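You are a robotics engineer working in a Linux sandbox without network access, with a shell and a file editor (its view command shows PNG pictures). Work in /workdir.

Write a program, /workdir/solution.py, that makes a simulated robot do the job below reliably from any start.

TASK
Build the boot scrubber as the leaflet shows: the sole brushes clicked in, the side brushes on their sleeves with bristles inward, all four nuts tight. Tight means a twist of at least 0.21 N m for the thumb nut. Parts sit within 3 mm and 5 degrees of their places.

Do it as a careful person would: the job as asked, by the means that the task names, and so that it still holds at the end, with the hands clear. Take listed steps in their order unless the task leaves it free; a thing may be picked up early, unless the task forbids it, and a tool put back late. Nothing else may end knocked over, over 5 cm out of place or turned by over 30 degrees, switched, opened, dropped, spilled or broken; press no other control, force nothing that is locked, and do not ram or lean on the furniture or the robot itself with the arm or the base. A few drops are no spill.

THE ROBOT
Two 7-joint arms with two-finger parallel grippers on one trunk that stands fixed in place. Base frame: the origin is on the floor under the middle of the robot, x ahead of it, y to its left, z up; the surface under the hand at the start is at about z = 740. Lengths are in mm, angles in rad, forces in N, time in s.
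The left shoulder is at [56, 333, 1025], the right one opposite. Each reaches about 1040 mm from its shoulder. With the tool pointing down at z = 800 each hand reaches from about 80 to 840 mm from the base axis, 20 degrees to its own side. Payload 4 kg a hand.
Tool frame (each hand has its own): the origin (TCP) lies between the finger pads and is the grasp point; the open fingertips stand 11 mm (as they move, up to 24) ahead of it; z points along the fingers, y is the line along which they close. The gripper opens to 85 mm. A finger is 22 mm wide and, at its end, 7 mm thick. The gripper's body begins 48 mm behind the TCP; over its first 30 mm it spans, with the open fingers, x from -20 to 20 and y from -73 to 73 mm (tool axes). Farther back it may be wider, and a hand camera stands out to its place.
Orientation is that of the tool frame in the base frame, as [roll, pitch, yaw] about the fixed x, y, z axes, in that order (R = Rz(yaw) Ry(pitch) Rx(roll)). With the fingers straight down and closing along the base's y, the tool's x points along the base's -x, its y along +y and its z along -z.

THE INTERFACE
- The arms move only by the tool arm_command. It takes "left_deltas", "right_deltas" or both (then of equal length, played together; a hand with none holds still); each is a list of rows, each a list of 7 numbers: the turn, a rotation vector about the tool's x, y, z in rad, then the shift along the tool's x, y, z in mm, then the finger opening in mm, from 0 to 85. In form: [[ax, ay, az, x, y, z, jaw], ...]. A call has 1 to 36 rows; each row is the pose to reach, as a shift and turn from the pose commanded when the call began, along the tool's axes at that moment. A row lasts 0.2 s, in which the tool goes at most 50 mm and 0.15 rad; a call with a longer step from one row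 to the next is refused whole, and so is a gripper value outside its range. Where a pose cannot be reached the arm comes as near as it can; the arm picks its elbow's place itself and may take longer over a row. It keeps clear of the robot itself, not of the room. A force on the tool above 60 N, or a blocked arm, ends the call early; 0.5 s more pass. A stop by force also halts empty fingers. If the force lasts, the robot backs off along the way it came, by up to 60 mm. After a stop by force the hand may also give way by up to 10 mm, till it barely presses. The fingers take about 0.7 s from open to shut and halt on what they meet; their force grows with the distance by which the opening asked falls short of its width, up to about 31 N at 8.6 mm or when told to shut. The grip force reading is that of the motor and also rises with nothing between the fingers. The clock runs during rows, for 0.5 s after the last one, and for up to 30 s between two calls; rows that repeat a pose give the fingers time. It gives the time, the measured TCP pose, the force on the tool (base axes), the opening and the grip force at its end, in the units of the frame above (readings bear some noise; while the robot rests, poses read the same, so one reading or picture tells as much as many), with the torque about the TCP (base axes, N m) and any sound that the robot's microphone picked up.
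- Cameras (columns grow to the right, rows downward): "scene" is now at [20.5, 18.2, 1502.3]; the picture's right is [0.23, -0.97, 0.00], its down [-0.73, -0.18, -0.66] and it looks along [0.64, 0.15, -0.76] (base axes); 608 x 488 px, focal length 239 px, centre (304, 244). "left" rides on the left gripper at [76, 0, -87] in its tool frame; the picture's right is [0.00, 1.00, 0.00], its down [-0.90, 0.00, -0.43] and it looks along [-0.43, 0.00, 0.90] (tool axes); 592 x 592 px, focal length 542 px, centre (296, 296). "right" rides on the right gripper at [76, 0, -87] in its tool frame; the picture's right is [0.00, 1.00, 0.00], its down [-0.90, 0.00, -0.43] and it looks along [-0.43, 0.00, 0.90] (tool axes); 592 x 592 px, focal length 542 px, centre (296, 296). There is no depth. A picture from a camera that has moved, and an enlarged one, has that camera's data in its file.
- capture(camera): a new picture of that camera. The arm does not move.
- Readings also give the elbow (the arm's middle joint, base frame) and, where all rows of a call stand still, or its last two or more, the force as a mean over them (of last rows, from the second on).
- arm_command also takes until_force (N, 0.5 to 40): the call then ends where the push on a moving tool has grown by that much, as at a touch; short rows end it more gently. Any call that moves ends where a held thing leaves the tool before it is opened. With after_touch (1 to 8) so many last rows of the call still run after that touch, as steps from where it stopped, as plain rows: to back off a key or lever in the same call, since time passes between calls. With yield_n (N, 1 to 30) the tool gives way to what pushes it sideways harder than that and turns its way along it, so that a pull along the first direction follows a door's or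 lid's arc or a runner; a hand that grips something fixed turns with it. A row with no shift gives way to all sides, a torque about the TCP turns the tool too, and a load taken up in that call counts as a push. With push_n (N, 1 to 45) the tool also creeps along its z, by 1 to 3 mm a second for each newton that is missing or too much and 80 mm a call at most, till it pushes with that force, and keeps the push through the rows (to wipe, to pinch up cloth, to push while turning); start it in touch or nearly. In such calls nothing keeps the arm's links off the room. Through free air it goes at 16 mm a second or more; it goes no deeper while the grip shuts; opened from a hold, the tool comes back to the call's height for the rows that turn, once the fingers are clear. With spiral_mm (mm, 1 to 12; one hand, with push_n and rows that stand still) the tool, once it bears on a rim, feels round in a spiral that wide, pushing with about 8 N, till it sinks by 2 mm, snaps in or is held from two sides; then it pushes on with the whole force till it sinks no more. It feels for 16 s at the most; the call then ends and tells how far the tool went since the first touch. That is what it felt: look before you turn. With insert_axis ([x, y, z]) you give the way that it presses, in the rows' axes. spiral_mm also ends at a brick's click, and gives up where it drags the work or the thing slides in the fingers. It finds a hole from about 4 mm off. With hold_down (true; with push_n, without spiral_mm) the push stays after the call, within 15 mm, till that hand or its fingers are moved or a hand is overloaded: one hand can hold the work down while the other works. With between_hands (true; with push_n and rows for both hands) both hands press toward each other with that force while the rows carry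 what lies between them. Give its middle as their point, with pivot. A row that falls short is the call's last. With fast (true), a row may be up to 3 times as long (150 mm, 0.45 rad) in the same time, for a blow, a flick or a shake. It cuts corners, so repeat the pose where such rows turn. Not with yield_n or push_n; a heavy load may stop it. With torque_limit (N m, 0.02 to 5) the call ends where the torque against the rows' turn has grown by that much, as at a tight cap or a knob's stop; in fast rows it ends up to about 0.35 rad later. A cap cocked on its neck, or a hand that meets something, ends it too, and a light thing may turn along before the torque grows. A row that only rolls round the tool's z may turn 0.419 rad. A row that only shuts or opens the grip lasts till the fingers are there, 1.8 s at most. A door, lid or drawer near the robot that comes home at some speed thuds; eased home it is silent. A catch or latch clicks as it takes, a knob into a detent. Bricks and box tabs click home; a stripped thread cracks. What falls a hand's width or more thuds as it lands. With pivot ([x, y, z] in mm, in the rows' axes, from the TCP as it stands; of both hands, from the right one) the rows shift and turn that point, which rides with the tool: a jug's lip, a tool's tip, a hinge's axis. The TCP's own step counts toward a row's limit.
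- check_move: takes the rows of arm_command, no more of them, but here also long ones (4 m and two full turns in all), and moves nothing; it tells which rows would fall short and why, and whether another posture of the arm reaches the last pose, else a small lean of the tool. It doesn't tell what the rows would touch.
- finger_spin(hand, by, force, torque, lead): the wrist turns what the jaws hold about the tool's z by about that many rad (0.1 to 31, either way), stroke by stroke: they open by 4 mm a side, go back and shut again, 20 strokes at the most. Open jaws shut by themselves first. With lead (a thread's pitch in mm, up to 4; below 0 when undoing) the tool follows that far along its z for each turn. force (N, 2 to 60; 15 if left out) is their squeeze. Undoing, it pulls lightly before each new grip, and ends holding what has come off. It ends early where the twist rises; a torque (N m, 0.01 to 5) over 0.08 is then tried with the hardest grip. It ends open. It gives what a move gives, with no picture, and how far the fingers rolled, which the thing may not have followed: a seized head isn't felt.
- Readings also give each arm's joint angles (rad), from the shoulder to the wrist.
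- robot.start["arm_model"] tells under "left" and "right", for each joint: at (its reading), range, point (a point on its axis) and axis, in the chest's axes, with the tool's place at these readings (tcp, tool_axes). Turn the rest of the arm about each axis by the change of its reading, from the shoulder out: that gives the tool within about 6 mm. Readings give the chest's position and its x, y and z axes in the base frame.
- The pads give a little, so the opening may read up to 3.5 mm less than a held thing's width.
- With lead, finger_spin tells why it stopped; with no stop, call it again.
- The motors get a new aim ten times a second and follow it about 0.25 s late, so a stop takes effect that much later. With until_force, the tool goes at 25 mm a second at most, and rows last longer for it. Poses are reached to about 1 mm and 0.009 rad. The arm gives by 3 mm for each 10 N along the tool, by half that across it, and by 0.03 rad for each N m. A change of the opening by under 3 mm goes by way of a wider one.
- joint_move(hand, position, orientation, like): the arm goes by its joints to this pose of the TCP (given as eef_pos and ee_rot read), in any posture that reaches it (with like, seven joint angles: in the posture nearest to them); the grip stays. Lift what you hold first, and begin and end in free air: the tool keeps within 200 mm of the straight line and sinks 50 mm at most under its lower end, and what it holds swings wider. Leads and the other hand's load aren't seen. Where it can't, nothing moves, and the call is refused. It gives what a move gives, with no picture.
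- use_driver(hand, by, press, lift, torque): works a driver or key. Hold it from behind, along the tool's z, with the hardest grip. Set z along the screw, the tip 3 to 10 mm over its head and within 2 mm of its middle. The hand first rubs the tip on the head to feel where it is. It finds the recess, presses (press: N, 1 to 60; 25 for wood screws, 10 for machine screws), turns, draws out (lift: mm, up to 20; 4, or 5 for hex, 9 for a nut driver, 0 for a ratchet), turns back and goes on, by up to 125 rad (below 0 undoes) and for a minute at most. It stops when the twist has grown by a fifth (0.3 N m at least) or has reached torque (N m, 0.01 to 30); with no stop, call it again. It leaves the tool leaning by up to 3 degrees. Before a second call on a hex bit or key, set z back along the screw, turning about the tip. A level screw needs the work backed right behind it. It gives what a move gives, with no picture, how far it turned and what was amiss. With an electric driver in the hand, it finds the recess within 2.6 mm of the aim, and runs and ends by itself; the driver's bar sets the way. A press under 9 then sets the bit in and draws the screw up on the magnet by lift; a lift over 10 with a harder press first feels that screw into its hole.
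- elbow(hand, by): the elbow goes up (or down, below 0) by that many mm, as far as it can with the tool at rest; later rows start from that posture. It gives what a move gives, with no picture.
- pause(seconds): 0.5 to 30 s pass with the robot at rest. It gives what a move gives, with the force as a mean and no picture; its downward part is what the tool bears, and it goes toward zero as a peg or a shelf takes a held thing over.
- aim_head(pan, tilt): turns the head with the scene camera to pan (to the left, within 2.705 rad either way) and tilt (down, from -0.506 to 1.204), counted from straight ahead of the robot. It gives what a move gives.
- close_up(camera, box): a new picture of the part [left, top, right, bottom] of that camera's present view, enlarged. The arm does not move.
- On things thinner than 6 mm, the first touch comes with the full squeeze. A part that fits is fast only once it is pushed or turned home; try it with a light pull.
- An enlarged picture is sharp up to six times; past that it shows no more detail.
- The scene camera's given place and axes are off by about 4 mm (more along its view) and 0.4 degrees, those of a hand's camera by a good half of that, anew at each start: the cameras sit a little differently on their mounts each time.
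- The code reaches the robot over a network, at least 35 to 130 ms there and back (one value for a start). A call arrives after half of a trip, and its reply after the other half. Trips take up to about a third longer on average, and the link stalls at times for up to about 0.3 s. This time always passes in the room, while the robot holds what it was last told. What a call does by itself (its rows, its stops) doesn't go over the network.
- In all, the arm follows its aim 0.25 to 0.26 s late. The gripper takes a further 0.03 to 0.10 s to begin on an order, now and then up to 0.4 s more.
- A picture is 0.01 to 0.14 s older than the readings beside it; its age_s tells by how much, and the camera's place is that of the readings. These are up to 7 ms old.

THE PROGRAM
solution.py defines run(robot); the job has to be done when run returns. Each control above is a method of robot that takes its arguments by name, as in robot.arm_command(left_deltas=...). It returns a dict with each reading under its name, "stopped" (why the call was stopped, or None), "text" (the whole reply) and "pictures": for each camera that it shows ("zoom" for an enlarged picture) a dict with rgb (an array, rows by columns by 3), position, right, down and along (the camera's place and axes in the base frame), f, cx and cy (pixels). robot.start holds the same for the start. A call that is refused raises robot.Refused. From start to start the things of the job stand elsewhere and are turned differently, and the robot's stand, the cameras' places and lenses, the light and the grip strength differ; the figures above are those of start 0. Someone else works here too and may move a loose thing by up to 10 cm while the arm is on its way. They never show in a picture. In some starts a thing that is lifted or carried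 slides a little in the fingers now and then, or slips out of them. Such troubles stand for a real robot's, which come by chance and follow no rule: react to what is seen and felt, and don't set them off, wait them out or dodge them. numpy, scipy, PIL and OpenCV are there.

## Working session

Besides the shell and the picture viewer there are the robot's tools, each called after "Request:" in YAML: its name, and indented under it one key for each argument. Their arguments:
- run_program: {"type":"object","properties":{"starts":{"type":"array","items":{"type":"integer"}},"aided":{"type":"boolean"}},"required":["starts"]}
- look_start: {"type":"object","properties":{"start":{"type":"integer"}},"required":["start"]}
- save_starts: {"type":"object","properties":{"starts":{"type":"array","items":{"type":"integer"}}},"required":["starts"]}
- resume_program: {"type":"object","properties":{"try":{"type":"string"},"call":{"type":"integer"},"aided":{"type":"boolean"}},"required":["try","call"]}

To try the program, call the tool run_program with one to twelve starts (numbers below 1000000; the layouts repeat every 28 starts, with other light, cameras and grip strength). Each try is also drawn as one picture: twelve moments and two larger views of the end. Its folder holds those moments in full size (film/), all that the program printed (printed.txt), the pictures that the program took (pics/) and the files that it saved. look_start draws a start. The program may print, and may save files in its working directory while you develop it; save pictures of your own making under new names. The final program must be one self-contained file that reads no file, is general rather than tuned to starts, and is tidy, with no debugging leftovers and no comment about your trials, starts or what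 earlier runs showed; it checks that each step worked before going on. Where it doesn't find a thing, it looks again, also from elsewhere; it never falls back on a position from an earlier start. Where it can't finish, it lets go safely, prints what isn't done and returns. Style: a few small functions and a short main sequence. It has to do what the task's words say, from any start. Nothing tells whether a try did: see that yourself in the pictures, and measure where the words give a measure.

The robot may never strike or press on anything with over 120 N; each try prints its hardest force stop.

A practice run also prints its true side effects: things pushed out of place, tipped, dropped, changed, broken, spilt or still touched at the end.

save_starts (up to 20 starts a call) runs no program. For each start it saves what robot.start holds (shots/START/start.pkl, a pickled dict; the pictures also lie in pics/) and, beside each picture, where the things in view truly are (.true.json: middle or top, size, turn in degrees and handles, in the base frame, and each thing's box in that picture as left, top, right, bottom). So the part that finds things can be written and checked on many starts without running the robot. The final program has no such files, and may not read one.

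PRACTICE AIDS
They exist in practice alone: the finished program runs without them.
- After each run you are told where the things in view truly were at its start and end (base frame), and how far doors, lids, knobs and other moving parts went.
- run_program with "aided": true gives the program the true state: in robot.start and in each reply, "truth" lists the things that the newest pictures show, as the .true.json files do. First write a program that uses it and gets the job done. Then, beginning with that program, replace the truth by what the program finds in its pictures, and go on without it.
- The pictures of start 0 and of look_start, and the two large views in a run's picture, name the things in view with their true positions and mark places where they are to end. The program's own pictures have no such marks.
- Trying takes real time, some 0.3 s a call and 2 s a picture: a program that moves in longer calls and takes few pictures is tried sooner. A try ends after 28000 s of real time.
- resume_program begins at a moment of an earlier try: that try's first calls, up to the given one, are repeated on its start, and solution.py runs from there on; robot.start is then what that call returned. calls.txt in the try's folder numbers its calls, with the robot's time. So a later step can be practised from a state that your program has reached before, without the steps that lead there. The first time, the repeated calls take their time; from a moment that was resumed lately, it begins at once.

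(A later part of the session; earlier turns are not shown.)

Request:
run_program:
  starts: [344,345,346,347,348,349,350,351,352,353,354,355]

```text
start 344: the program ran to its end; ended at 2110 s after 829 calls; force stops 0; side effects: none; picture: runs/032_start344/film.png
truly, at the start (base frame, mm): scrubber plate middle [560.0, -138.0, 799.0], turned -175.0 degrees; side brush middle [548.0, -479.0, 762.0], turned -17.0 degrees; side brush middle [783.0, -277.0, 762.0], turned 109.0 degrees; spacer sleeve middle [589.0, 340.0, 773.0], turned -83.0 degrees; spacer sleeve middle [659.0, 142.0, 765.0], turned 21.0 degrees; spacer sleeve middle [477.0, 234.0, 765.0], turned -145.0 degrees; spacer sleeve middle [654.0, 196.0, 765.0], turned 63.0 degrees; sole brush middle [529.0, 151.0, 762.0], turned -174.0 degrees; sole brush middle [771.0, 25.0, 762.0], turned -140.0 degrees; sole brush middle [755.0, 364.0, 762.0], turned -39.0 degrees; thumb nut middle [595.0, -302.0, 748.0], turned -175.0 degrees; thumb nut middle [742.0, -474.0, 748.0], turned 140.0 degrees; thumb nut middle [760.0, -69.0, 748.0], turned 84.0 degrees; thumb nut middle [485.0, -305.0, 748.0], turned -150.0 degrees
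truly, at the end (base frame, mm): scrubber plate middle [560.0, -138.0, 799.0], turned -175.0 degrees; side brush middle [638.0, -131.0, 821.0], turned 95.0 degrees; side brush middle [483.0, -145.0, 821.0], turned -85.0 degrees; spacer sleeve middle [646.0, -65.0, 774.0], turned 135.0 degrees; spacer sleeve middle [657.0, -196.0, 774.0], turned -31.0 degrees; spacer sleeve middle [463.0, -81.0, 774.0], turned 177.0 degrees; spacer sleeve middle [474.0, -212.0, 774.0], turned 64.0 degrees; sole brush middle [554.0, -73.0, 772.0], turned -175.0 degrees; sole brush middle [560.0, -138.0, 772.0], turned -175.0 degrees; sole brush middle [565.0, -204.0, 772.0], turned -175.0 degrees; thumb nut middle [474.0, -212.0, 851.0], turned 145.0 degrees; thumb nut middle [657.0, -196.0, 851.0], turned 144.0 degrees; thumb nut middle [646.0, -65.0, 851.0], turned 61.0 degrees; thumb nut middle [463.0, -80.0, 851.0], turned -5.0 degrees
trouble: a sole brush is not where it was
The boot scrubber is built.

start 345: the program ran to its end; ended at 1882 s after 714 calls; force stops 0; side effects: none; picture: runs/032_start345/film.png
truly, at the start (base frame, mm): scrubber plate middle [530.0, 34.0, 799.0], turned -94.0 degrees; side brush middle [734.0, -480.0, 762.0], turned -176.0 degrees; side brush middle [500.0, -418.0, 762.0], turned 135.0 degrees; spacer sleeve middle [625.0, 203.0, 765.0], turned 58.0 degrees; spacer sleeve middle [554.0, 263.0, 765.0], turned 102.0 degrees; spacer sleeve middle [626.0, 268.0, 765.0], turned 88.0 degrees; spacer sleeve middle [595.0, 412.0, 773.0], turned -162.0 degrees; sole brush middle [366.0, 29.0, 762.0], turned -101.0 degrees; sole brush middle [516.0, 561.0, 762.0], turned 11.0 degrees; sole brush middle [462.0, 249.0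, 762.0], turned 134.0 degrees; thumb nut middle [682.0, -107.0, 748.0], turned -36.0 degrees; thumb nut middle [430.0, -189.0, 748.0], turned -77.0 degrees; thumb nut middle [703.0, 17.0, 748.0], turned 82.0 degrees; thumb nut middle [521.0, -264.0, 748.0], turned 44.0 degrees
truly, at the end (base frame, mm): scrubber plate middle [530.0, 34.0, 799.0], turned -94.0 degrees; side brush middle [524.0, -45.0, 821.0], turned -5.0 degrees; side brush middle [537.0, 112.0, 821.0], turned 176.0 degrees; spacer sleeve middle [603.0, 121.0, 774.0], turned 82.0 degrees; spacer sleeve middle [471.0, 130.0, 774.0], turned 88.0 degrees; spacer sleeve middle [458.0, -53.0, 774.0], turned 28.0 degrees; sole brush middle [530.0, 34.0, 772.0], turned -94.0 degrees; sole brush middle [596.0, 29.0, 772.0], turned -94.0 degrees; sole brush middle [464.0, 39.0, 772.0], turned 86.0 degrees; thumb nut middle [471.0, 130.0, 851.0], turned -39.0 degrees; thumb nut middle [457.0, -53.0, 851.0], turned -145.0 degrees; thumb nut middle [603.0, 121.0, 851.0], turned 49.0 degrees; thumb nut middle [589.0, -63.0, 851.0], turned -11.0 degrees
trouble: a sole brush is not where it was
The boot scrubber is built.

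start 346: the program ran to its end; ended at 1980 s after 777 calls; force stops 0; side effects: none; picture: runs/032_start346/film.png
truly, at the start (base frame, mm): scrubber plate middle [548.0, 70.0, 799.0], turned -90.0 degrees; side brush middle [559.0, -167.0, 762.0], turned 11.0 degrees; side brush middle [610.0, -416.0, 762.0], turned -68.0 degrees; spacer sleeve middle [427.0, 306.0, 765.0], turned 108.0 degrees; spacer sleeve middle [522.0, 325.0, 765.0], turned 142.0 degrees; spacer sleeve middle [696.0, 585.0, 765.0], turned 13.0 degrees; spacer sleeve middle [508.0, 226.0, 765.0], turned 79.0 degrees; sole brush middle [514.0, 569.0, 762.0], turned -6.0 degrees; sole brush middle [709.0, 294.0, 762.0], turned 53.0 degrees; sole brush middle [825.0, 387.0, 762.0], turned 116.0 degrees; thumb nut middle [757.0, -267.0, 748.0], turned -165.0 degrees; thumb nut middle [735.0, -146.0, 748.0], turned -156.0 degrees; thumb nut middle [467.0, -275.0, 748.0], turned -122.0 degrees; thumb nut middle [403.0, -378.0, 748.0], turned -10.0 degrees
truly, at the end (base frame, mm): scrubber plate middle [548.0, 71.0, 799.0], turned -90.0 degrees; side brush middle [547.0, -7.0, 821.0], turned 0.0 degrees; side brush middle [547.0, 149.0, 821.0], turned 180.0 degrees; spacer sleeve middle [482.0, 163.0, 774.0], turned 86.0 degrees; spacer sleeve middle [481.0, -21.0, 774.0], turned 100.0 degrees; spacer sleeve middle [614.0, 163.0, 774.0], turned 12.0 degrees; sole brush middle [614.0, 71.0, 772.0], turned -90.0 degrees; sole brush middle [482.0, 70.0, 772.0], turned -90.0 degrees; sole brush middle [548.0, 71.0, 772.0], turned 90.0 degrees; thumb nut middle [481.0, 162.0, 851.0], turned 157.0 degrees; thumb nut middle [613.0, 163.0, 851.0], turned -145.0 degrees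; thumb nut middle [482.0, -22.0, 851.0], turned -171.0 degrees; thumb nut middle [614.0, -21.0, 851.0], turned -54.0 degrees
trouble: a sole brush is not where it was
trouble: a sleeve slipped from the fingers
The boot scrubber is built.

start 347: the program ran to its end; ended at 1953 s after 754 calls; force stops 0; side effects: none; picture: runs/032_start347/film.png
truly, at the start (base frame, mm): scrubber plate middle [593.0, -144.0, 799.0], turned 95.0 degrees; side brush middle [762.0, -93.0, 762.0], turned -93.0 degrees; side brush middle [523.0, -519.0, 762.0], turned 52.0 degrees; spacer sleeve middle [480.0, 26.0, 765.0], turned -76.0 degrees; spacer sleeve middle [777.0, 204.0, 765.0], turned -38.0 degrees; spacer sleeve middle [621.0, 36.0, 765.0], turned -94.0 degrees; spacer sleeve middle [457.0, 192.0, 765.0], turned -168.0 degrees; sole brush middle [649.0, 146.0, 762.0], turned 49.0 degrees; sole brush middle [537.0, 160.0, 762.0], turned 71.0 degrees; sole brush middle [572.0, 319.0, 762.0], turned -3.0 degrees; thumb nut middle [428.0, -230.0, 748.0], turned -118.0 degrees; thumb nut middle [554.0, -360.0, 748.0], turned -74.0 degrees; thumb nut middle [458.0, -311.0, 748.0], turned -129.0 degrees; thumb nut middle [897.0, -475.0, 748.0], turned 103.0 degrees
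truly, at the end (base frame, mm): scrubber plate middle [592.0, -144.0, 799.0], turned 95.0 degrees; side brush middle [586.0, -66.0, 821.0], turned -175.0 degrees; side brush middle [599.0, -221.0, 821.0], turned 5.0 degrees; spacer sleeve middle [535.0, -242.0, 774.0], turned -134.0 degrees; spacer sleeve middle [650.0, -46.0, 774.0], turned -105.0 degrees; spacer sleeve middle [667.0, -229.0, 774.0], turned -139.0 degrees; spacer sleeve middle [518.0, -58.0, 774.0], turned 176.0 degrees; sole brush middle [527.0, -150.0, 772.0], turned -84.0 degrees; sole brush middle [658.0, -138.0, 772.0], turned 96.0 degrees; sole brush middle [592.0, -144.0, 772.0], turned 95.0 degrees; thumb nut middle [666.0, -229.0, 851.0], turned 176.0 degrees; thumb nut middle [535.0, -241.0, 851.0], turned -108.0 degrees; thumb nut middle [518.0, -58.0, 851.0], turned 173.0 degrees; thumb nut middle [650.0, -46.0, 851.0], turned 133.0 degrees; shoe nozzle middle [690.0, 875.0, 793.0], turned -90.0 degrees
The boot scrubber is built.

start 348: the program ran to its end; ended at 2362 s after 892 calls; force stops 0; side effects: none; picture: runs/032_start348/film.png
truly, at the start (base frame, mm): scrubber plate middle [625.0, 22.0, 799.0], turned -110.0 degrees; side brush middle [406.0, -170.0, 762.0], turned -97.0 degrees; side brush middle [532.0, -381.0, 762.0], turned -95.0 degrees; spacer sleeve middle [407.0, 111.0, 765.0], turned 90.0 degrees; spacer sleeve middle [586.0, 345.0, 765.0], turned -96.0 degrees; spacer sleeve middle [387.0, 495.0, 765.0], turned 8.0 degrees; spacer sleeve middle [454.0, 212.0, 765.0], turned -77.0 degrees; sole brush middle [396.0, 300.0, 762.0], turned -133.0 degrees; sole brush middle [690.0, 438.0, 762.0], turned 96.0 degrees; sole brush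 middle [705.0, 272.0, 762.0], turned 104.0 degrees; thumb nut middle [751.0, -178.0, 748.0], turned 43.0 degrees; thumb nut middle [439.0, -358.0, 748.0], turned 45.0 degrees; thumb nut middle [767.0, -314.0, 748.0], turned 7.0 degrees; thumb nut middle [653.0, -260.0, 748.0], turned -79.0 degrees
truly, at the end (base frame, mm): scrubber plate middle [611.0, 30.0, 799.0], turned -109.0 degrees; side brush middle [585.0, -44.0, 821.0], turned -20.0 degrees; side brush middle [638.0, 104.0, 821.0], turned 161.0 degrees; spacer sleeve middle [519.0, -34.0, 774.0], turned 87.0 degrees; spacer sleeve middle [580.0, 139.0, 774.0], turned -36.0 degrees; sole brush middle [611.0, 30.0, 772.0], turned 71.0 degrees; sole brush middle [674.0, 8.0, 772.0], turned 70.0 degrees; sole brush middle [549.0, 52.0, 772.0], turned 70.0 degrees; thumb nut middle [580.0, 139.0, 851.0], turned 53.0 degrees; thumb nut middle [643.0, -79.0, 851.0], turned -16.0 degrees; thumb nut middle [704.0, 95.0, 851.0], turned 21.0 degrees; thumb nut middle [519.0, -35.0, 851.0], turned -118.0 degrees
trouble: a sole brush found nothing to rest on
trouble: the fingers missed a nut
The boot scrubber is built.

start 349: the program ran to its end; ended at 2305 s after 978 calls; force stops 0; side effects: none; picture: runs/032_start349/film.png
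truly, at the start (base frame, mm): scrubber plate middle [487.0, 53.0, 799.0], turned -92.0 degrees; side brush middle [492.0, -150.0, 762.0], turned 171.0 degrees; side brush middle [519.0, -352.0, 762.0], turned 70.0 degrees; spacer sleeve middle [456.0, 395.0, 765.0], turned -101.0 degrees; spacer sleeve middle [483.0, 525.0, 750.0], turned 177.0 degrees; spacer sleeve middle [701.0, 364.0, 765.0], turned 141.0 degrees; spacer sleeve middle [381.0, 523.0, 765.0], turned 53.0 degrees; sole brush middle [467.0, 293.0, 762.0], turned -117.0 degrees; sole brush middle [664.0, 301.0, 762.0], turned -174.0 degrees; sole brush middle [693.0, 110.0, 762.0], turned -54.0 degrees; thumb nut middle [729.0, -205.0, 748.0], turned -38.0 degrees; thumb nut middle [740.0, -126.0, 748.0], turned 39.0 degrees; thumb nut middle [734.0, -63.0, 748.0], turned -60.0 degrees; thumb nut middle [646.0, -117.0, 748.0], turned -23.0 degrees
truly, at the end (base frame, mm): scrubber plate middle [487.0, 52.0, 799.0], turned -92.0 degrees; side brush middle [490.0, 130.0, 821.0], turned 178.0 degrees; side brush middle [485.0, -26.0, 821.0], turned -2.0 degrees; spacer sleeve middle [418.0, -37.0, 774.0], turned -159.0 degrees; spacer sleeve middle [425.0, 147.0, 774.0], turned -3.0 degrees; sole brush middle [421.0, 55.0, 772.0], turned 88.0 degrees; sole brush middle [553.0, 50.0, 772.0], turned 88.0 degrees; sole brush middle [487.0, 52.0, 772.0], turned -92.0 degrees; thumb nut middle [549.0, -42.0, 851.0], turned -74.0 degrees; thumb nut middle [424.0, 147.0, 851.0], turned -38.0 degrees; thumb nut middle [556.0, 142.0, 851.0], turned 9.0 degrees; thumb nut middle [417.0, -37.0, 851.0], turned -73.0 degrees
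trouble: a side brush slipped from the fingers
trouble: a nut slipped from the fingers
trouble: no hand can get at a nut
trouble: no hand can get at a nut
trouble: the fingers missed a nut
trouble: no hand can get at a nut
trouble: a nut slipped from the fingers
The boot scrubber is built.

start 350: the program ran to its end; ended at 2057 s after 771 calls; force stops 0; side effects: none; picture: runs/032_start350/film.png
truly, at the start (base frame, mm): scrubber plate middle [493.0, -87.0, 799.0], turned -20.0 degrees; side brush middle [544.0, -275.0, 762.0], turned -3.0 degrees; side brush middle [498.0, -423.0, 762.0], turned -92.0 degrees; spacer sleeve middle [754.0, 219.0, 765.0], turned -126.0 degrees; spacer sleeve middle [444.0, 224.0, 765.0], turned 100.0 degrees; spacer sleeve middle [454.0, 157.0, 765.0], turned 82.0 degrees; spacer sleeve middle [869.0, 187.0, 765.0], turned -80.0 degrees; sole brush middle [505.0, 385.0, 762.0], turned 157.0 degrees; sole brush middle [516.0, 189.0, 762.0], turned 75.0 degrees; sole brush middle [713.0, 77.0, 762.0], turned 128.0 degrees; thumb nut middle [703.0, -95.0, 748.0], turned -21.0 degrees; thumb nut middle [601.0, -432.0, 748.0], turned 164.0 degrees; thumb nut middle [708.0, -300.0, 748.0], turned -72.0 degrees; thumb nut middle [799.0, -375.0, 748.0], turned 93.0 degrees
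truly, at the end (base frame, mm): scrubber plate middle [493.0, -87.0, 799.0], turned -20.0 degrees; side brush middle [419.0, -61.0, 821.0], turned -110.0 degrees; side brush middle [566.0, -114.0, 821.0], turned 70.0 degrees; spacer sleeve middle [556.0, -181.0, 774.0], turned 142.0 degrees; spacer sleeve middle [429.0, 7.0, 774.0], turned 66.0 degrees; spacer sleeve middle [383.0, -118.0, 774.0], turned 36.0 degrees; spacer sleeve middle [601.0, -57.0, 774.0], turned -136.0 degrees; sole brush middle [470.0, -149.0, 772.0], turned 160.0 degrees; sole brush middle [515.0, -25.0, 772.0], turned 160.0 degrees; sole brush middle [493.0, -87.0, 772.0], turned -20.0 degrees; thumb nut middle [556.0, -181.0, 851.0], turned 8.0 degrees; thumb nut middle [383.0, -118.0, 851.0], turned -163.0 degrees; thumb nut middle [429.0, 6.0, 851.0], turned -33.0 degrees; thumb nut middle [602.0, -57.0, 851.0], turned 121.0 degrees; shoe nozzle middle [640.0, 925.0, 793.0], turned -90.0 degrees
The boot scrubber is built.

start 351: the program ran to its end; ended at 1975 s after 768 calls; force stops 0; side effects: none; picture: runs/032_start351/film.png
truly, at the start (base frame, mm): scrubber plate middle [611.0, 36.0, 799.0], turned -91.0 degrees; side brush middle [534.0, -165.0, 762.0], turned 5.0 degrees; side brush middle [777.0, -395.0, 762.0], turned 104.0 degrees; spacer sleeve middle [465.0, 488.0, 765.0], turned -93.0 degrees; spacer sleeve middle [455.0, 312.0, 765.0], turned -26.0 degrees; spacer sleeve middle [522.0, 500.0, 765.0], turned -102.0 degrees; spacer sleeve middle [627.0, 505.0, 765.0], turned -95.0 degrees; sole brush middle [695.0, 211.0, 762.0], turned -164.0 degrees; sole brush middle [553.0, 245.0, 762.0], turned 73.0 degrees; sole brush middle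 [440.0, 150.0, 762.0], turned -83.0 degrees; thumb nut middle [821.0, -233.0, 748.0], turned -107.0 degrees; thumb nut middle [739.0, -130.0, 748.0], turned 7.0 degrees; thumb nut middle [554.0, -345.0, 748.0], turned 165.0 degrees; thumb nut middle [748.0, -251.0, 748.0], turned 8.0 degrees
truly, at the end (base frame, mm): scrubber plate middle [611.0, 36.0, 799.0], turned -91.0 degrees; side brush middle [610.0, -41.0, 821.0], turned -1.0 degrees; side brush middle [612.0, 115.0, 821.0], turned 179.0 degrees; spacer sleeve middle [543.0, -55.0, 774.0], turned -160.0 degrees; spacer sleeve middle [547.0, 129.0, 774.0], turned -23.0 degrees; sole brush middle [677.0, 35.0, 772.0], turned 89.0 degrees; sole brush middle [611.0, 36.0, 772.0], turned -91.0 degrees; sole brush middle [545.0, 37.0, 772.0], turned -91.0 degrees; thumb nut middle [679.0, 127.0, 851.0], turned -38.0 degrees; thumb nut middle [675.0, -57.0, 851.0], turned -94.0 degrees; thumb nut middle [543.0, -55.0, 851.0], turned 118.0 degrees; thumb nut middle [547.0, 129.0, 851.0], turned -30.0 degrees
The boot scrubber is built.

start 352: the program ran to its end; ended at 2022 s after 758 calls; force stops 0; side effects: none; picture: runs/032_start352/film.png
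truly, at the start (base frame, mm): scrubber plate middle [501.0, -111.0, 799.0], turned 114.0 degrees; side brush middle [547.0, -356.0, 762.0], turned -9.0 degrees; side brush middle [467.0, -456.0, 762.0], turned -180.0 degrees; spacer sleeve middle [714.0, 33.0, 765.0], turned 5.0 degrees; spacer sleeve middle [407.0, 93.0, 765.0], turned 106.0 degrees; spacer sleeve middle [616.0, 80.0, 765.0], turned -61.0 degrees; spacer sleeve middle [405.0, 184.0, 765.0], turned -150.0 degrees; sole brush middle [510.0, 148.0, 762.0], turned 104.0 degrees; sole brush middle [733.0, -45.0, 762.0], turned -14.0 degrees; sole brush middle [499.0, 387.0, 762.0], turned -123.0 degrees; thumb nut middle [576.0, -536.0, 748.0], turned -123.0 degrees; thumb nut middle [730.0, -177.0, 748.0], turned -112.0 degrees; thumb nut middle [849.0, -513.0, 748.0], turned -176.0 degrees; thumb nut middle [681.0, -289.0, 748.0], turned 91.0 degrees
truly, at the end (base frame, mm): scrubber plate middle [501.0, -111.0, 799.0], turned 114.0 degrees; side brush middle [533.0, -182.0, 821.0], turned 23.0 degrees; side brush middle [471.0, -40.0, 821.0], turned -156.0 degrees; spacer sleeve middle [599.0, -169.0, 774.0], turned 23.0 degrees; spacer sleeve middle [478.0, -221.0, 774.0], turned 96.0 degrees; spacer sleeve middle [525.0, -1.0, 774.0], turned -80.0 degrees; spacer sleeve middle [404.0, -53.0, 774.0], turned -175.0 degrees; sole brush middle [562.0, -85.0, 772.0], turned 114.0 degrees; sole brush middle [501.0, -111.0, 772.0], turned 114.0 degrees; sole brush middle [441.0, -138.0, 772.0], turned 114.0 degrees; thumb nut middle [478.0, -222.0, 851.0], turned -126.0 degrees; thumb nut middle [599.0, -169.0, 851.0], turned -122.0 degrees; thumb nut middle [525.0, -1.0, 851.0], turned -91.0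 degrees; thumb nut middle [404.0, -54.0, 851.0], turned 67.0 degrees; shoe nozzle middle [640.0, 875.0, 793.0], turned -90.0 degrees; boot nozzle middle [632.0, 945.0, 793.0], turned -90.0 degrees
The boot scrubber is built.

start 353: the program ran to its end; ended at 1980 s after 743 calls; force stops 0; side effects: none; picture: runs/032_start353/film.png
truly, at the start (base frame, mm): scrubber plate middle [548.0, 20.0, 799.0], turned -90.0 degrees; side brush middle [526.0, -193.0, 762.0], turned -169.0 degrees; side brush middle [546.0, -305.0, 762.0], turned 177.0 degrees; spacer sleeve middle [393.0, 44.0, 765.0], turned 146.0 degrees; spacer sleeve middle [554.0, 521.0, 765.0], turned -107.0 degrees; spacer sleeve middle [711.0, 349.0, 765.0], turned -143.0 degrees; spacer sleeve middle [515.0, 557.0, 765.0], turned 79.0 degrees; sole brush middle [462.0, 241.0, 762.0], turned 36.0 degrees; sole brush middle [660.0, 259.0, 762.0], turned -15.0 degrees; sole brush middle [833.0, 372.0, 762.0], turned 168.0 degrees; thumb nut middle [470.0, -441.0, 748.0], turned -45.0 degrees; thumb nut middle [677.0, -431.0, 748.0], turned -10.0 degrees; thumb nut middle [547.0, -442.0, 748.0], turned 73.0 degrees; thumb nut middle [551.0, -387.0, 748.0], turned -141.0 degrees; leaflet middle [811.0, -96.0, 873.0], turned -86.0 degrees
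truly, at the end (base frame, mm): scrubber plate middle [548.0, 20.0, 799.0], turned -90.0 degrees; side brush middle [548.0, 99.0, 821.0], turned 180.0 degrees; side brush middle [548.0, -58.0, 821.0], turned 0.0 degrees; spacer sleeve middle [482.0, 112.0, 774.0], turned 158.0 degrees; spacer sleeve middle [482.0, -72.0, 774.0], turned -141.0 degrees; spacer sleeve middle [614.0, -72.0, 774.0], turned 169.0 degrees; sole brush middle [482.0, 20.0, 772.0], turned -90.0 degrees; sole brush middle [614.0, 20.0, 772.0], turned -90.0 degrees; sole brush middle [548.0, 20.0, 772.0], turned 89.0 degrees; thumb nut middle [482.0, -72.0, 851.0], turned -60.0 degrees; thumb nut middle [614.0, -72.0, 851.0], turned -26.0 degrees; thumb nut middle [482.0, 112.0, 851.0], turned 114.0 degrees; thumb nut middle [614.0, 112.0, 851.0], turned -121.0 degrees
The boot scrubber is built.

start 354: the program ran to its end; ended at 2151 s after 799 calls; force stops 0; side effects: none; picture: runs/032_start354/film.png
truly, at the start (base frame, mm): scrubber plate middle [548.0, -80.0, 799.0], turned -90.0 degrees; side brush middle [567.0, -324.0, 762.0], turned -37.0 degrees; side brush middle [499.0, -570.0, 762.0], turned -168.0 degrees; spacer sleeve middle [358.0, 78.0, 765.0], turned 101.0 degrees; spacer sleeve middle [392.0, 240.0, 765.0], turned -6.0 degrees; spacer sleeve middle [726.0, 297.0, 765.0], turned 61.0 degrees; spacer sleeve middle [508.0, 374.0, 750.0], turned -2.0 degrees; sole brush middle [613.0, 168.0, 762.0], turned 3.0 degrees; sole brush middle [393.0, -97.0, 762.0], turned 98.0 degrees; sole brush middle [834.0, 268.0, 762.0], turned -103.0 degrees; thumb nut middle [655.0, -442.0, 748.0], turned -22.0 degrees; thumb nut middle [741.0, -61.0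, 748.0], turned -104.0 degrees; thumb nut middle [561.0, -461.0, 748.0], turned 135.0 degrees; thumb nut middle [724.0, -137.0, 748.0], turned 97.0 degrees
truly, at the end (base frame, mm): scrubber plate middle [548.0, -80.0, 799.0], turned -90.0 degrees; side brush middle [548.0, -158.0, 821.0], turned 0.0 degrees; side brush middle [547.0, -1.0, 821.0], turned 180.0 degrees; spacer sleeve middle [482.0, -172.0, 774.0], turned 72.0 degrees; spacer sleeve middle [482.0, 12.0, 774.0], turned -47.0 degrees; spacer sleeve middle [614.0, 12.0, 774.0], turned 36.0 degrees; spacer sleeve middle [614.0, -171.0, 774.0], turned -143.0 degrees; sole brush middle [482.0, -80.0, 772.0], turned -90.0 degrees; sole brush middle [614.0, -80.0, 772.0], turned 90.0 degrees; sole brush middle [548.0, -80.0, 772.0], turned 90.0 degrees; thumb nut middle [614.0, -172.0, 851.0], turned -39.0 degrees; thumb nut middle [614.0, 12.0, 851.0], turned -89.0 degrees; thumb nut middle [482.0, -172.0, 851.0], turned 117.0 degrees; thumb nut middle [482.0, 12.0, 851.0], turned 32.0 degrees; shoe nozzle middle [640.0, 925.0, 793.0], turned -90.0 degrees
trouble: a sole brush is not where it was
The boot scrubber is built.

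start 355: the program ran to its end; ended at 2447 s after 977 calls; force stops 0; side effects: none; picture: runs/032_start355/film.png
truly, at the start (base frame, mm): scrubber plate middle [643.0, -93.0, 799.0], turned -87.0 degrees; side brush middle [608.0, -310.0, 762.0], turned -179.0 degrees; side brush middle [563.0, -495.0, 762.0], turned -96.0 degrees; spacer sleeve middle [694.0, 154.0, 765.0], turned 153.0 degrees; spacer sleeve middle [817.0, -12.0, 765.0], turned 134.0 degrees; spacer sleeve middle [481.0, 193.0, 765.0], turned 126.0 degrees; spacer sleeve middle [651.0, 229.0, 765.0], turned 19.0 degrees; sole brush middle [594.0, 134.0, 762.0], turned -136.0 degrees; sole brush middle [784.0, 206.0, 762.0], turned 92.0 degrees; sole brush middle [469.0, 50.0, 762.0], turned -92.0 degrees; thumb nut middle [723.0, -563.0, 748.0], turned 7.0 degrees; thumb nut middle [809.0, -144.0, 748.0], turned 135.0 degrees; thumb nut middle [747.0, -280.0, 748.0], turned 143.0 degrees; thumb nut middle [767.0, -354.0, 748.0], turned -167.0 degrees
truly, at the end (base frame, mm): scrubber plate middle [606.0, -131.0, 799.0], turned -87.0 degrees; side brush middle [602.0, -53.0, 821.0], turned -177.0 degrees; side brush middle [611.0, -209.0, 821.0], turned 3.0 degrees; spacer sleeve middle [545.0, -227.0, 774.0], turned 18.0 degrees; spacer sleeve middle [678.0, -220.0, 774.0], turned 60.0 degrees; spacer sleeve middle [535.0, -43.0, 774.0], turned 102.0 degrees; spacer sleeve middle [667.0, -35.0, 774.0], turned -169.0 degrees; sole brush middle [606.0, -131.0, 772.0], turned 93.0 degrees; sole brush middle [672.0, -128.0, 772.0], turned 93.0 degrees; sole brush middle [540.0, -135.0, 772.0], turned -87.0 degrees; thumb nut middle [677.0, -219.0, 851.0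], turned 6.0 degrees; thumb nut middle [667.0, -36.0, 851.0], turned 27.0 degrees; thumb nut middle [545.0, -227.0, 851.0], turned 172.0 degrees; thumb nut middle [535.0, -43.0, 851.0], turned 149.0 degrees
trouble: a sleeve slipped from the fingers
trouble: a side brush is not where it was
trouble: a nut slipped from the fingers
The boot scrubber is built.
```

```bash
cd /workdir; ls; cmp solution.py keep/solution_032.py && echo same; wc -l solution.py; ls dev | head -100; ls -d */ ; ls tries 2>/dev/null | tail -20
```

```text
__pycache__
dev
keep
log.txt
mont.py
pics
runs
shots
solution.py
start0
tab.py
same
1314 solution.py
ba.py
ba0.pkl
c1.py
chk029.py
cmp.py
drop.py
e1.py
e2.py
e3.py
e4.py
e5.py
end029.py
end030.py
exp.py
falls.py
lg.sh
lib0.py
log.py
map.py
marg.py
mk.sh
notight.py
ov.py
p1_geom.py
p2_things.py
p3_vision.py
p4_arm.py
p5_plan.py
p6_job.py
reach.py
smoke.py
snug.py
sub.py
sum.sh
t.py
t328.py
t334.py
t337.py
tb.py
tcam.py
tf.py
th.py
thc.py
thv.py
tmarks.py
tn.py
torque.py
tp.py
tpa.sh
ts.py
tst.py
tv.py
twist.py
util.py
vis0.py
__pycache__/
dev/
keep/
pics/
runs/
shots/
start0/
```

```bash
cd /workdir; cat dev/end030.py | head -120
```

```text
import numpy as np
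D={
320:((581,50,-110),[(554,-24,821,-21),(608,123,821,160)],[(487,-13,774),(611,-60,774),(551,159,774),(675,113,774)],[(642,27,772,70),(581,50,772,-110),(519,73,772,70)],[(674,113,851),(611,-59,851),(551,159,851),(487,-14,851)]),
321:((486,53,-92),[(490,131,821,178),(483,-25,821,-3)],[(556,142,774),(424,148,774)],[(420,55,772,88),(552,51,772,88),(486,53,772,-92)],[(549,-41,851),(556,142,851),(424,147,851),(417,-37,851)]),
322:((492,-87,-20),[(418,-61,821,-110),(565,-114,821,70)],[(602,-57,774),(429,6,774),(384,-118,774),(556,-181,774)],[(470,-149,772,160),(515,-25,772,160),(492,-87,772,160)],[(556,-181,851),(383,-118,851),(429,6,851),(601,-57,851)]),
323:((611,36,-91),[(609,-41,821,-1),(612,114,821,179)],[(544,-54,774),(546,130,774),(679,127,774)],[(677,35,772,89),(611,36,772,-91),(545,37,772,-91)],[(679,127,851),(675,-57,851),(543,-55,851),(547,129,851)]),
324:((502,-112,114),[(534,-182,821,24),(471,-40,821,-156)],[(600,-169,774),(478,-222,774),(525,-1,774),(404,-54,774)],[(562,-85,772,113),(502,-112,772,114),(441,-138,772,114)],[(478,-222,851),(599,-169,851),(525,-1,851),(404,-54,851)]),
326:((548,-80,-90),[(547,-158,821,0),(548,-2,821,-180)],[(482,-172,774),(481,12,774),(614,12,774),(614,-172,774)],[(482,-80,772,-90),(614,-80,772,90),(548,-80,772,90)],[(614,-172,851),(614,12,851),(482,-172,851),(482,12,851)]),
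327:((606,-122,-87),[(603,-44,821,-177),(611,-200,821,3)],[(677,-211,774),(668,-28,774),(536,-34,774),(545,-218,774)],[(606,-122,772,-87),(672,-119,772,-87),(540,-126,772,-87)],[(668,-27,851),(677,-211,851),(545,-218,851),(536,-34,851)]),
328:((527,-45,-3),[(449,-41,821,-93),(605,-49,821,87)],[(623,16,774),(615,-116,774),(439,26,774),(431,-106,774)],[(531,21,772,177),(527,-45,772,-3),(524,-111,772,177)],[(623,16,851),(615,-116,851),(432,-106,851),(439,26,851)]),
329:((574,6,-92),[(577,84,821,178),(571,-71,821,-2)],[(506,-84,774),(643,96,774),(511,101,774)],[(574,6,772,-92),(508,8,772,-92),(640,4,772,-92)],[(637,-88,851),(510,100,851),(642,96,851),(505,-84,851)]),
330:((578,-15,176),[(657,-20,821,85),(500,-9,821,-95)],[(492,59,774),(482,-74,774),(665,-88,774),(675,43,774)],[(573,-81,772,175),(584,51,772,-5),(578,-15,772,175)],[(482,-74,851),(665,-88,851),(675,44,851),(492,58,851)]),
331:((555,-63,94),[(560,-141,821,4),(549,16,821,-176)],[(483,24,774),(495,-159,774)],[(555,-63,772,-86),(489,-68,772,-86),(620,-58,772,94)],[(495,-159,851),(627,-150,851),(614,33,851),(482,24,851)]),
}
posts=[(x,y) for x in(-92,92) for y in(-66,66)]
for s,(p,sd,sl,so,nu) in D.items():
    a=np.radians(p[2]); R=np.array([[np.cos(a),-np.sin(a)],[np.sin(a),np.cos(a)]])
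    def e(ts,pl,z):
        d=[[np.linalg.norm(np.r_[(np.array(t[:2])-p[:2])@R-q,t[2]-z]) for q in pl] for t in ts]
        assert len({int(np.argmin(r)) for r in d})==len(ts)
        return round(max(map(min,d)),1)
    ang=max([abs((t[3]-p[2]+90)%180-90) for t in so]+[abs((t[3]-p[2])%180-90) for t in sd])
    print(s,'soles',e(so,[(0,y) for y in(-66,0,66)],772),'sleeves',e(sl,posts,774),f'({len(sl)} in view)','sides',e(sd,[(-78,0),(78,0)],821),'nuts',e(nu,posts,851),'deg',ang)
```

```bash
cd /workdir; ls runs | tail -15; ls runs/032_start348 runs/032_start348/film; echo; cat runs/032_start348/printed.txt | head -80; echo ------; cat runs/032_start349/printed.txt | head -80
```

```text
031_start341
031_start342
031_start343
032_start344
032_start345
032_start346
032_start347
032_start348
032_start349
032_start350
032_start351
032_start352
032_start353
032_start354
032_start355
runs/032_start348:
calls.txt
film
film.png
pics
printed.txt
solution.py

runs/032_start348/film:
00_0s.png
01_68s.png
02_120s.png
03_210s.png
04_349s.png
05_547s.png
06_750s.png
07_961s.png
08_1186s.png
09_1483s.png
10_1963s.png
11_2362s.png

trouble: a sole brush found nothing to rest on
trouble: the fingers missed a nut
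The boot scrubber is built.
------
trouble: a side brush slipped from the fingers
trouble: a nut slipped from the fingers
trouble: no hand can get at a nut
trouble: no hand can get at a nut
trouble: the fingers missed a nut
trouble: no hand can get at a nut
trouble: a nut slipped from the fingers
The boot scrubber is built.
```

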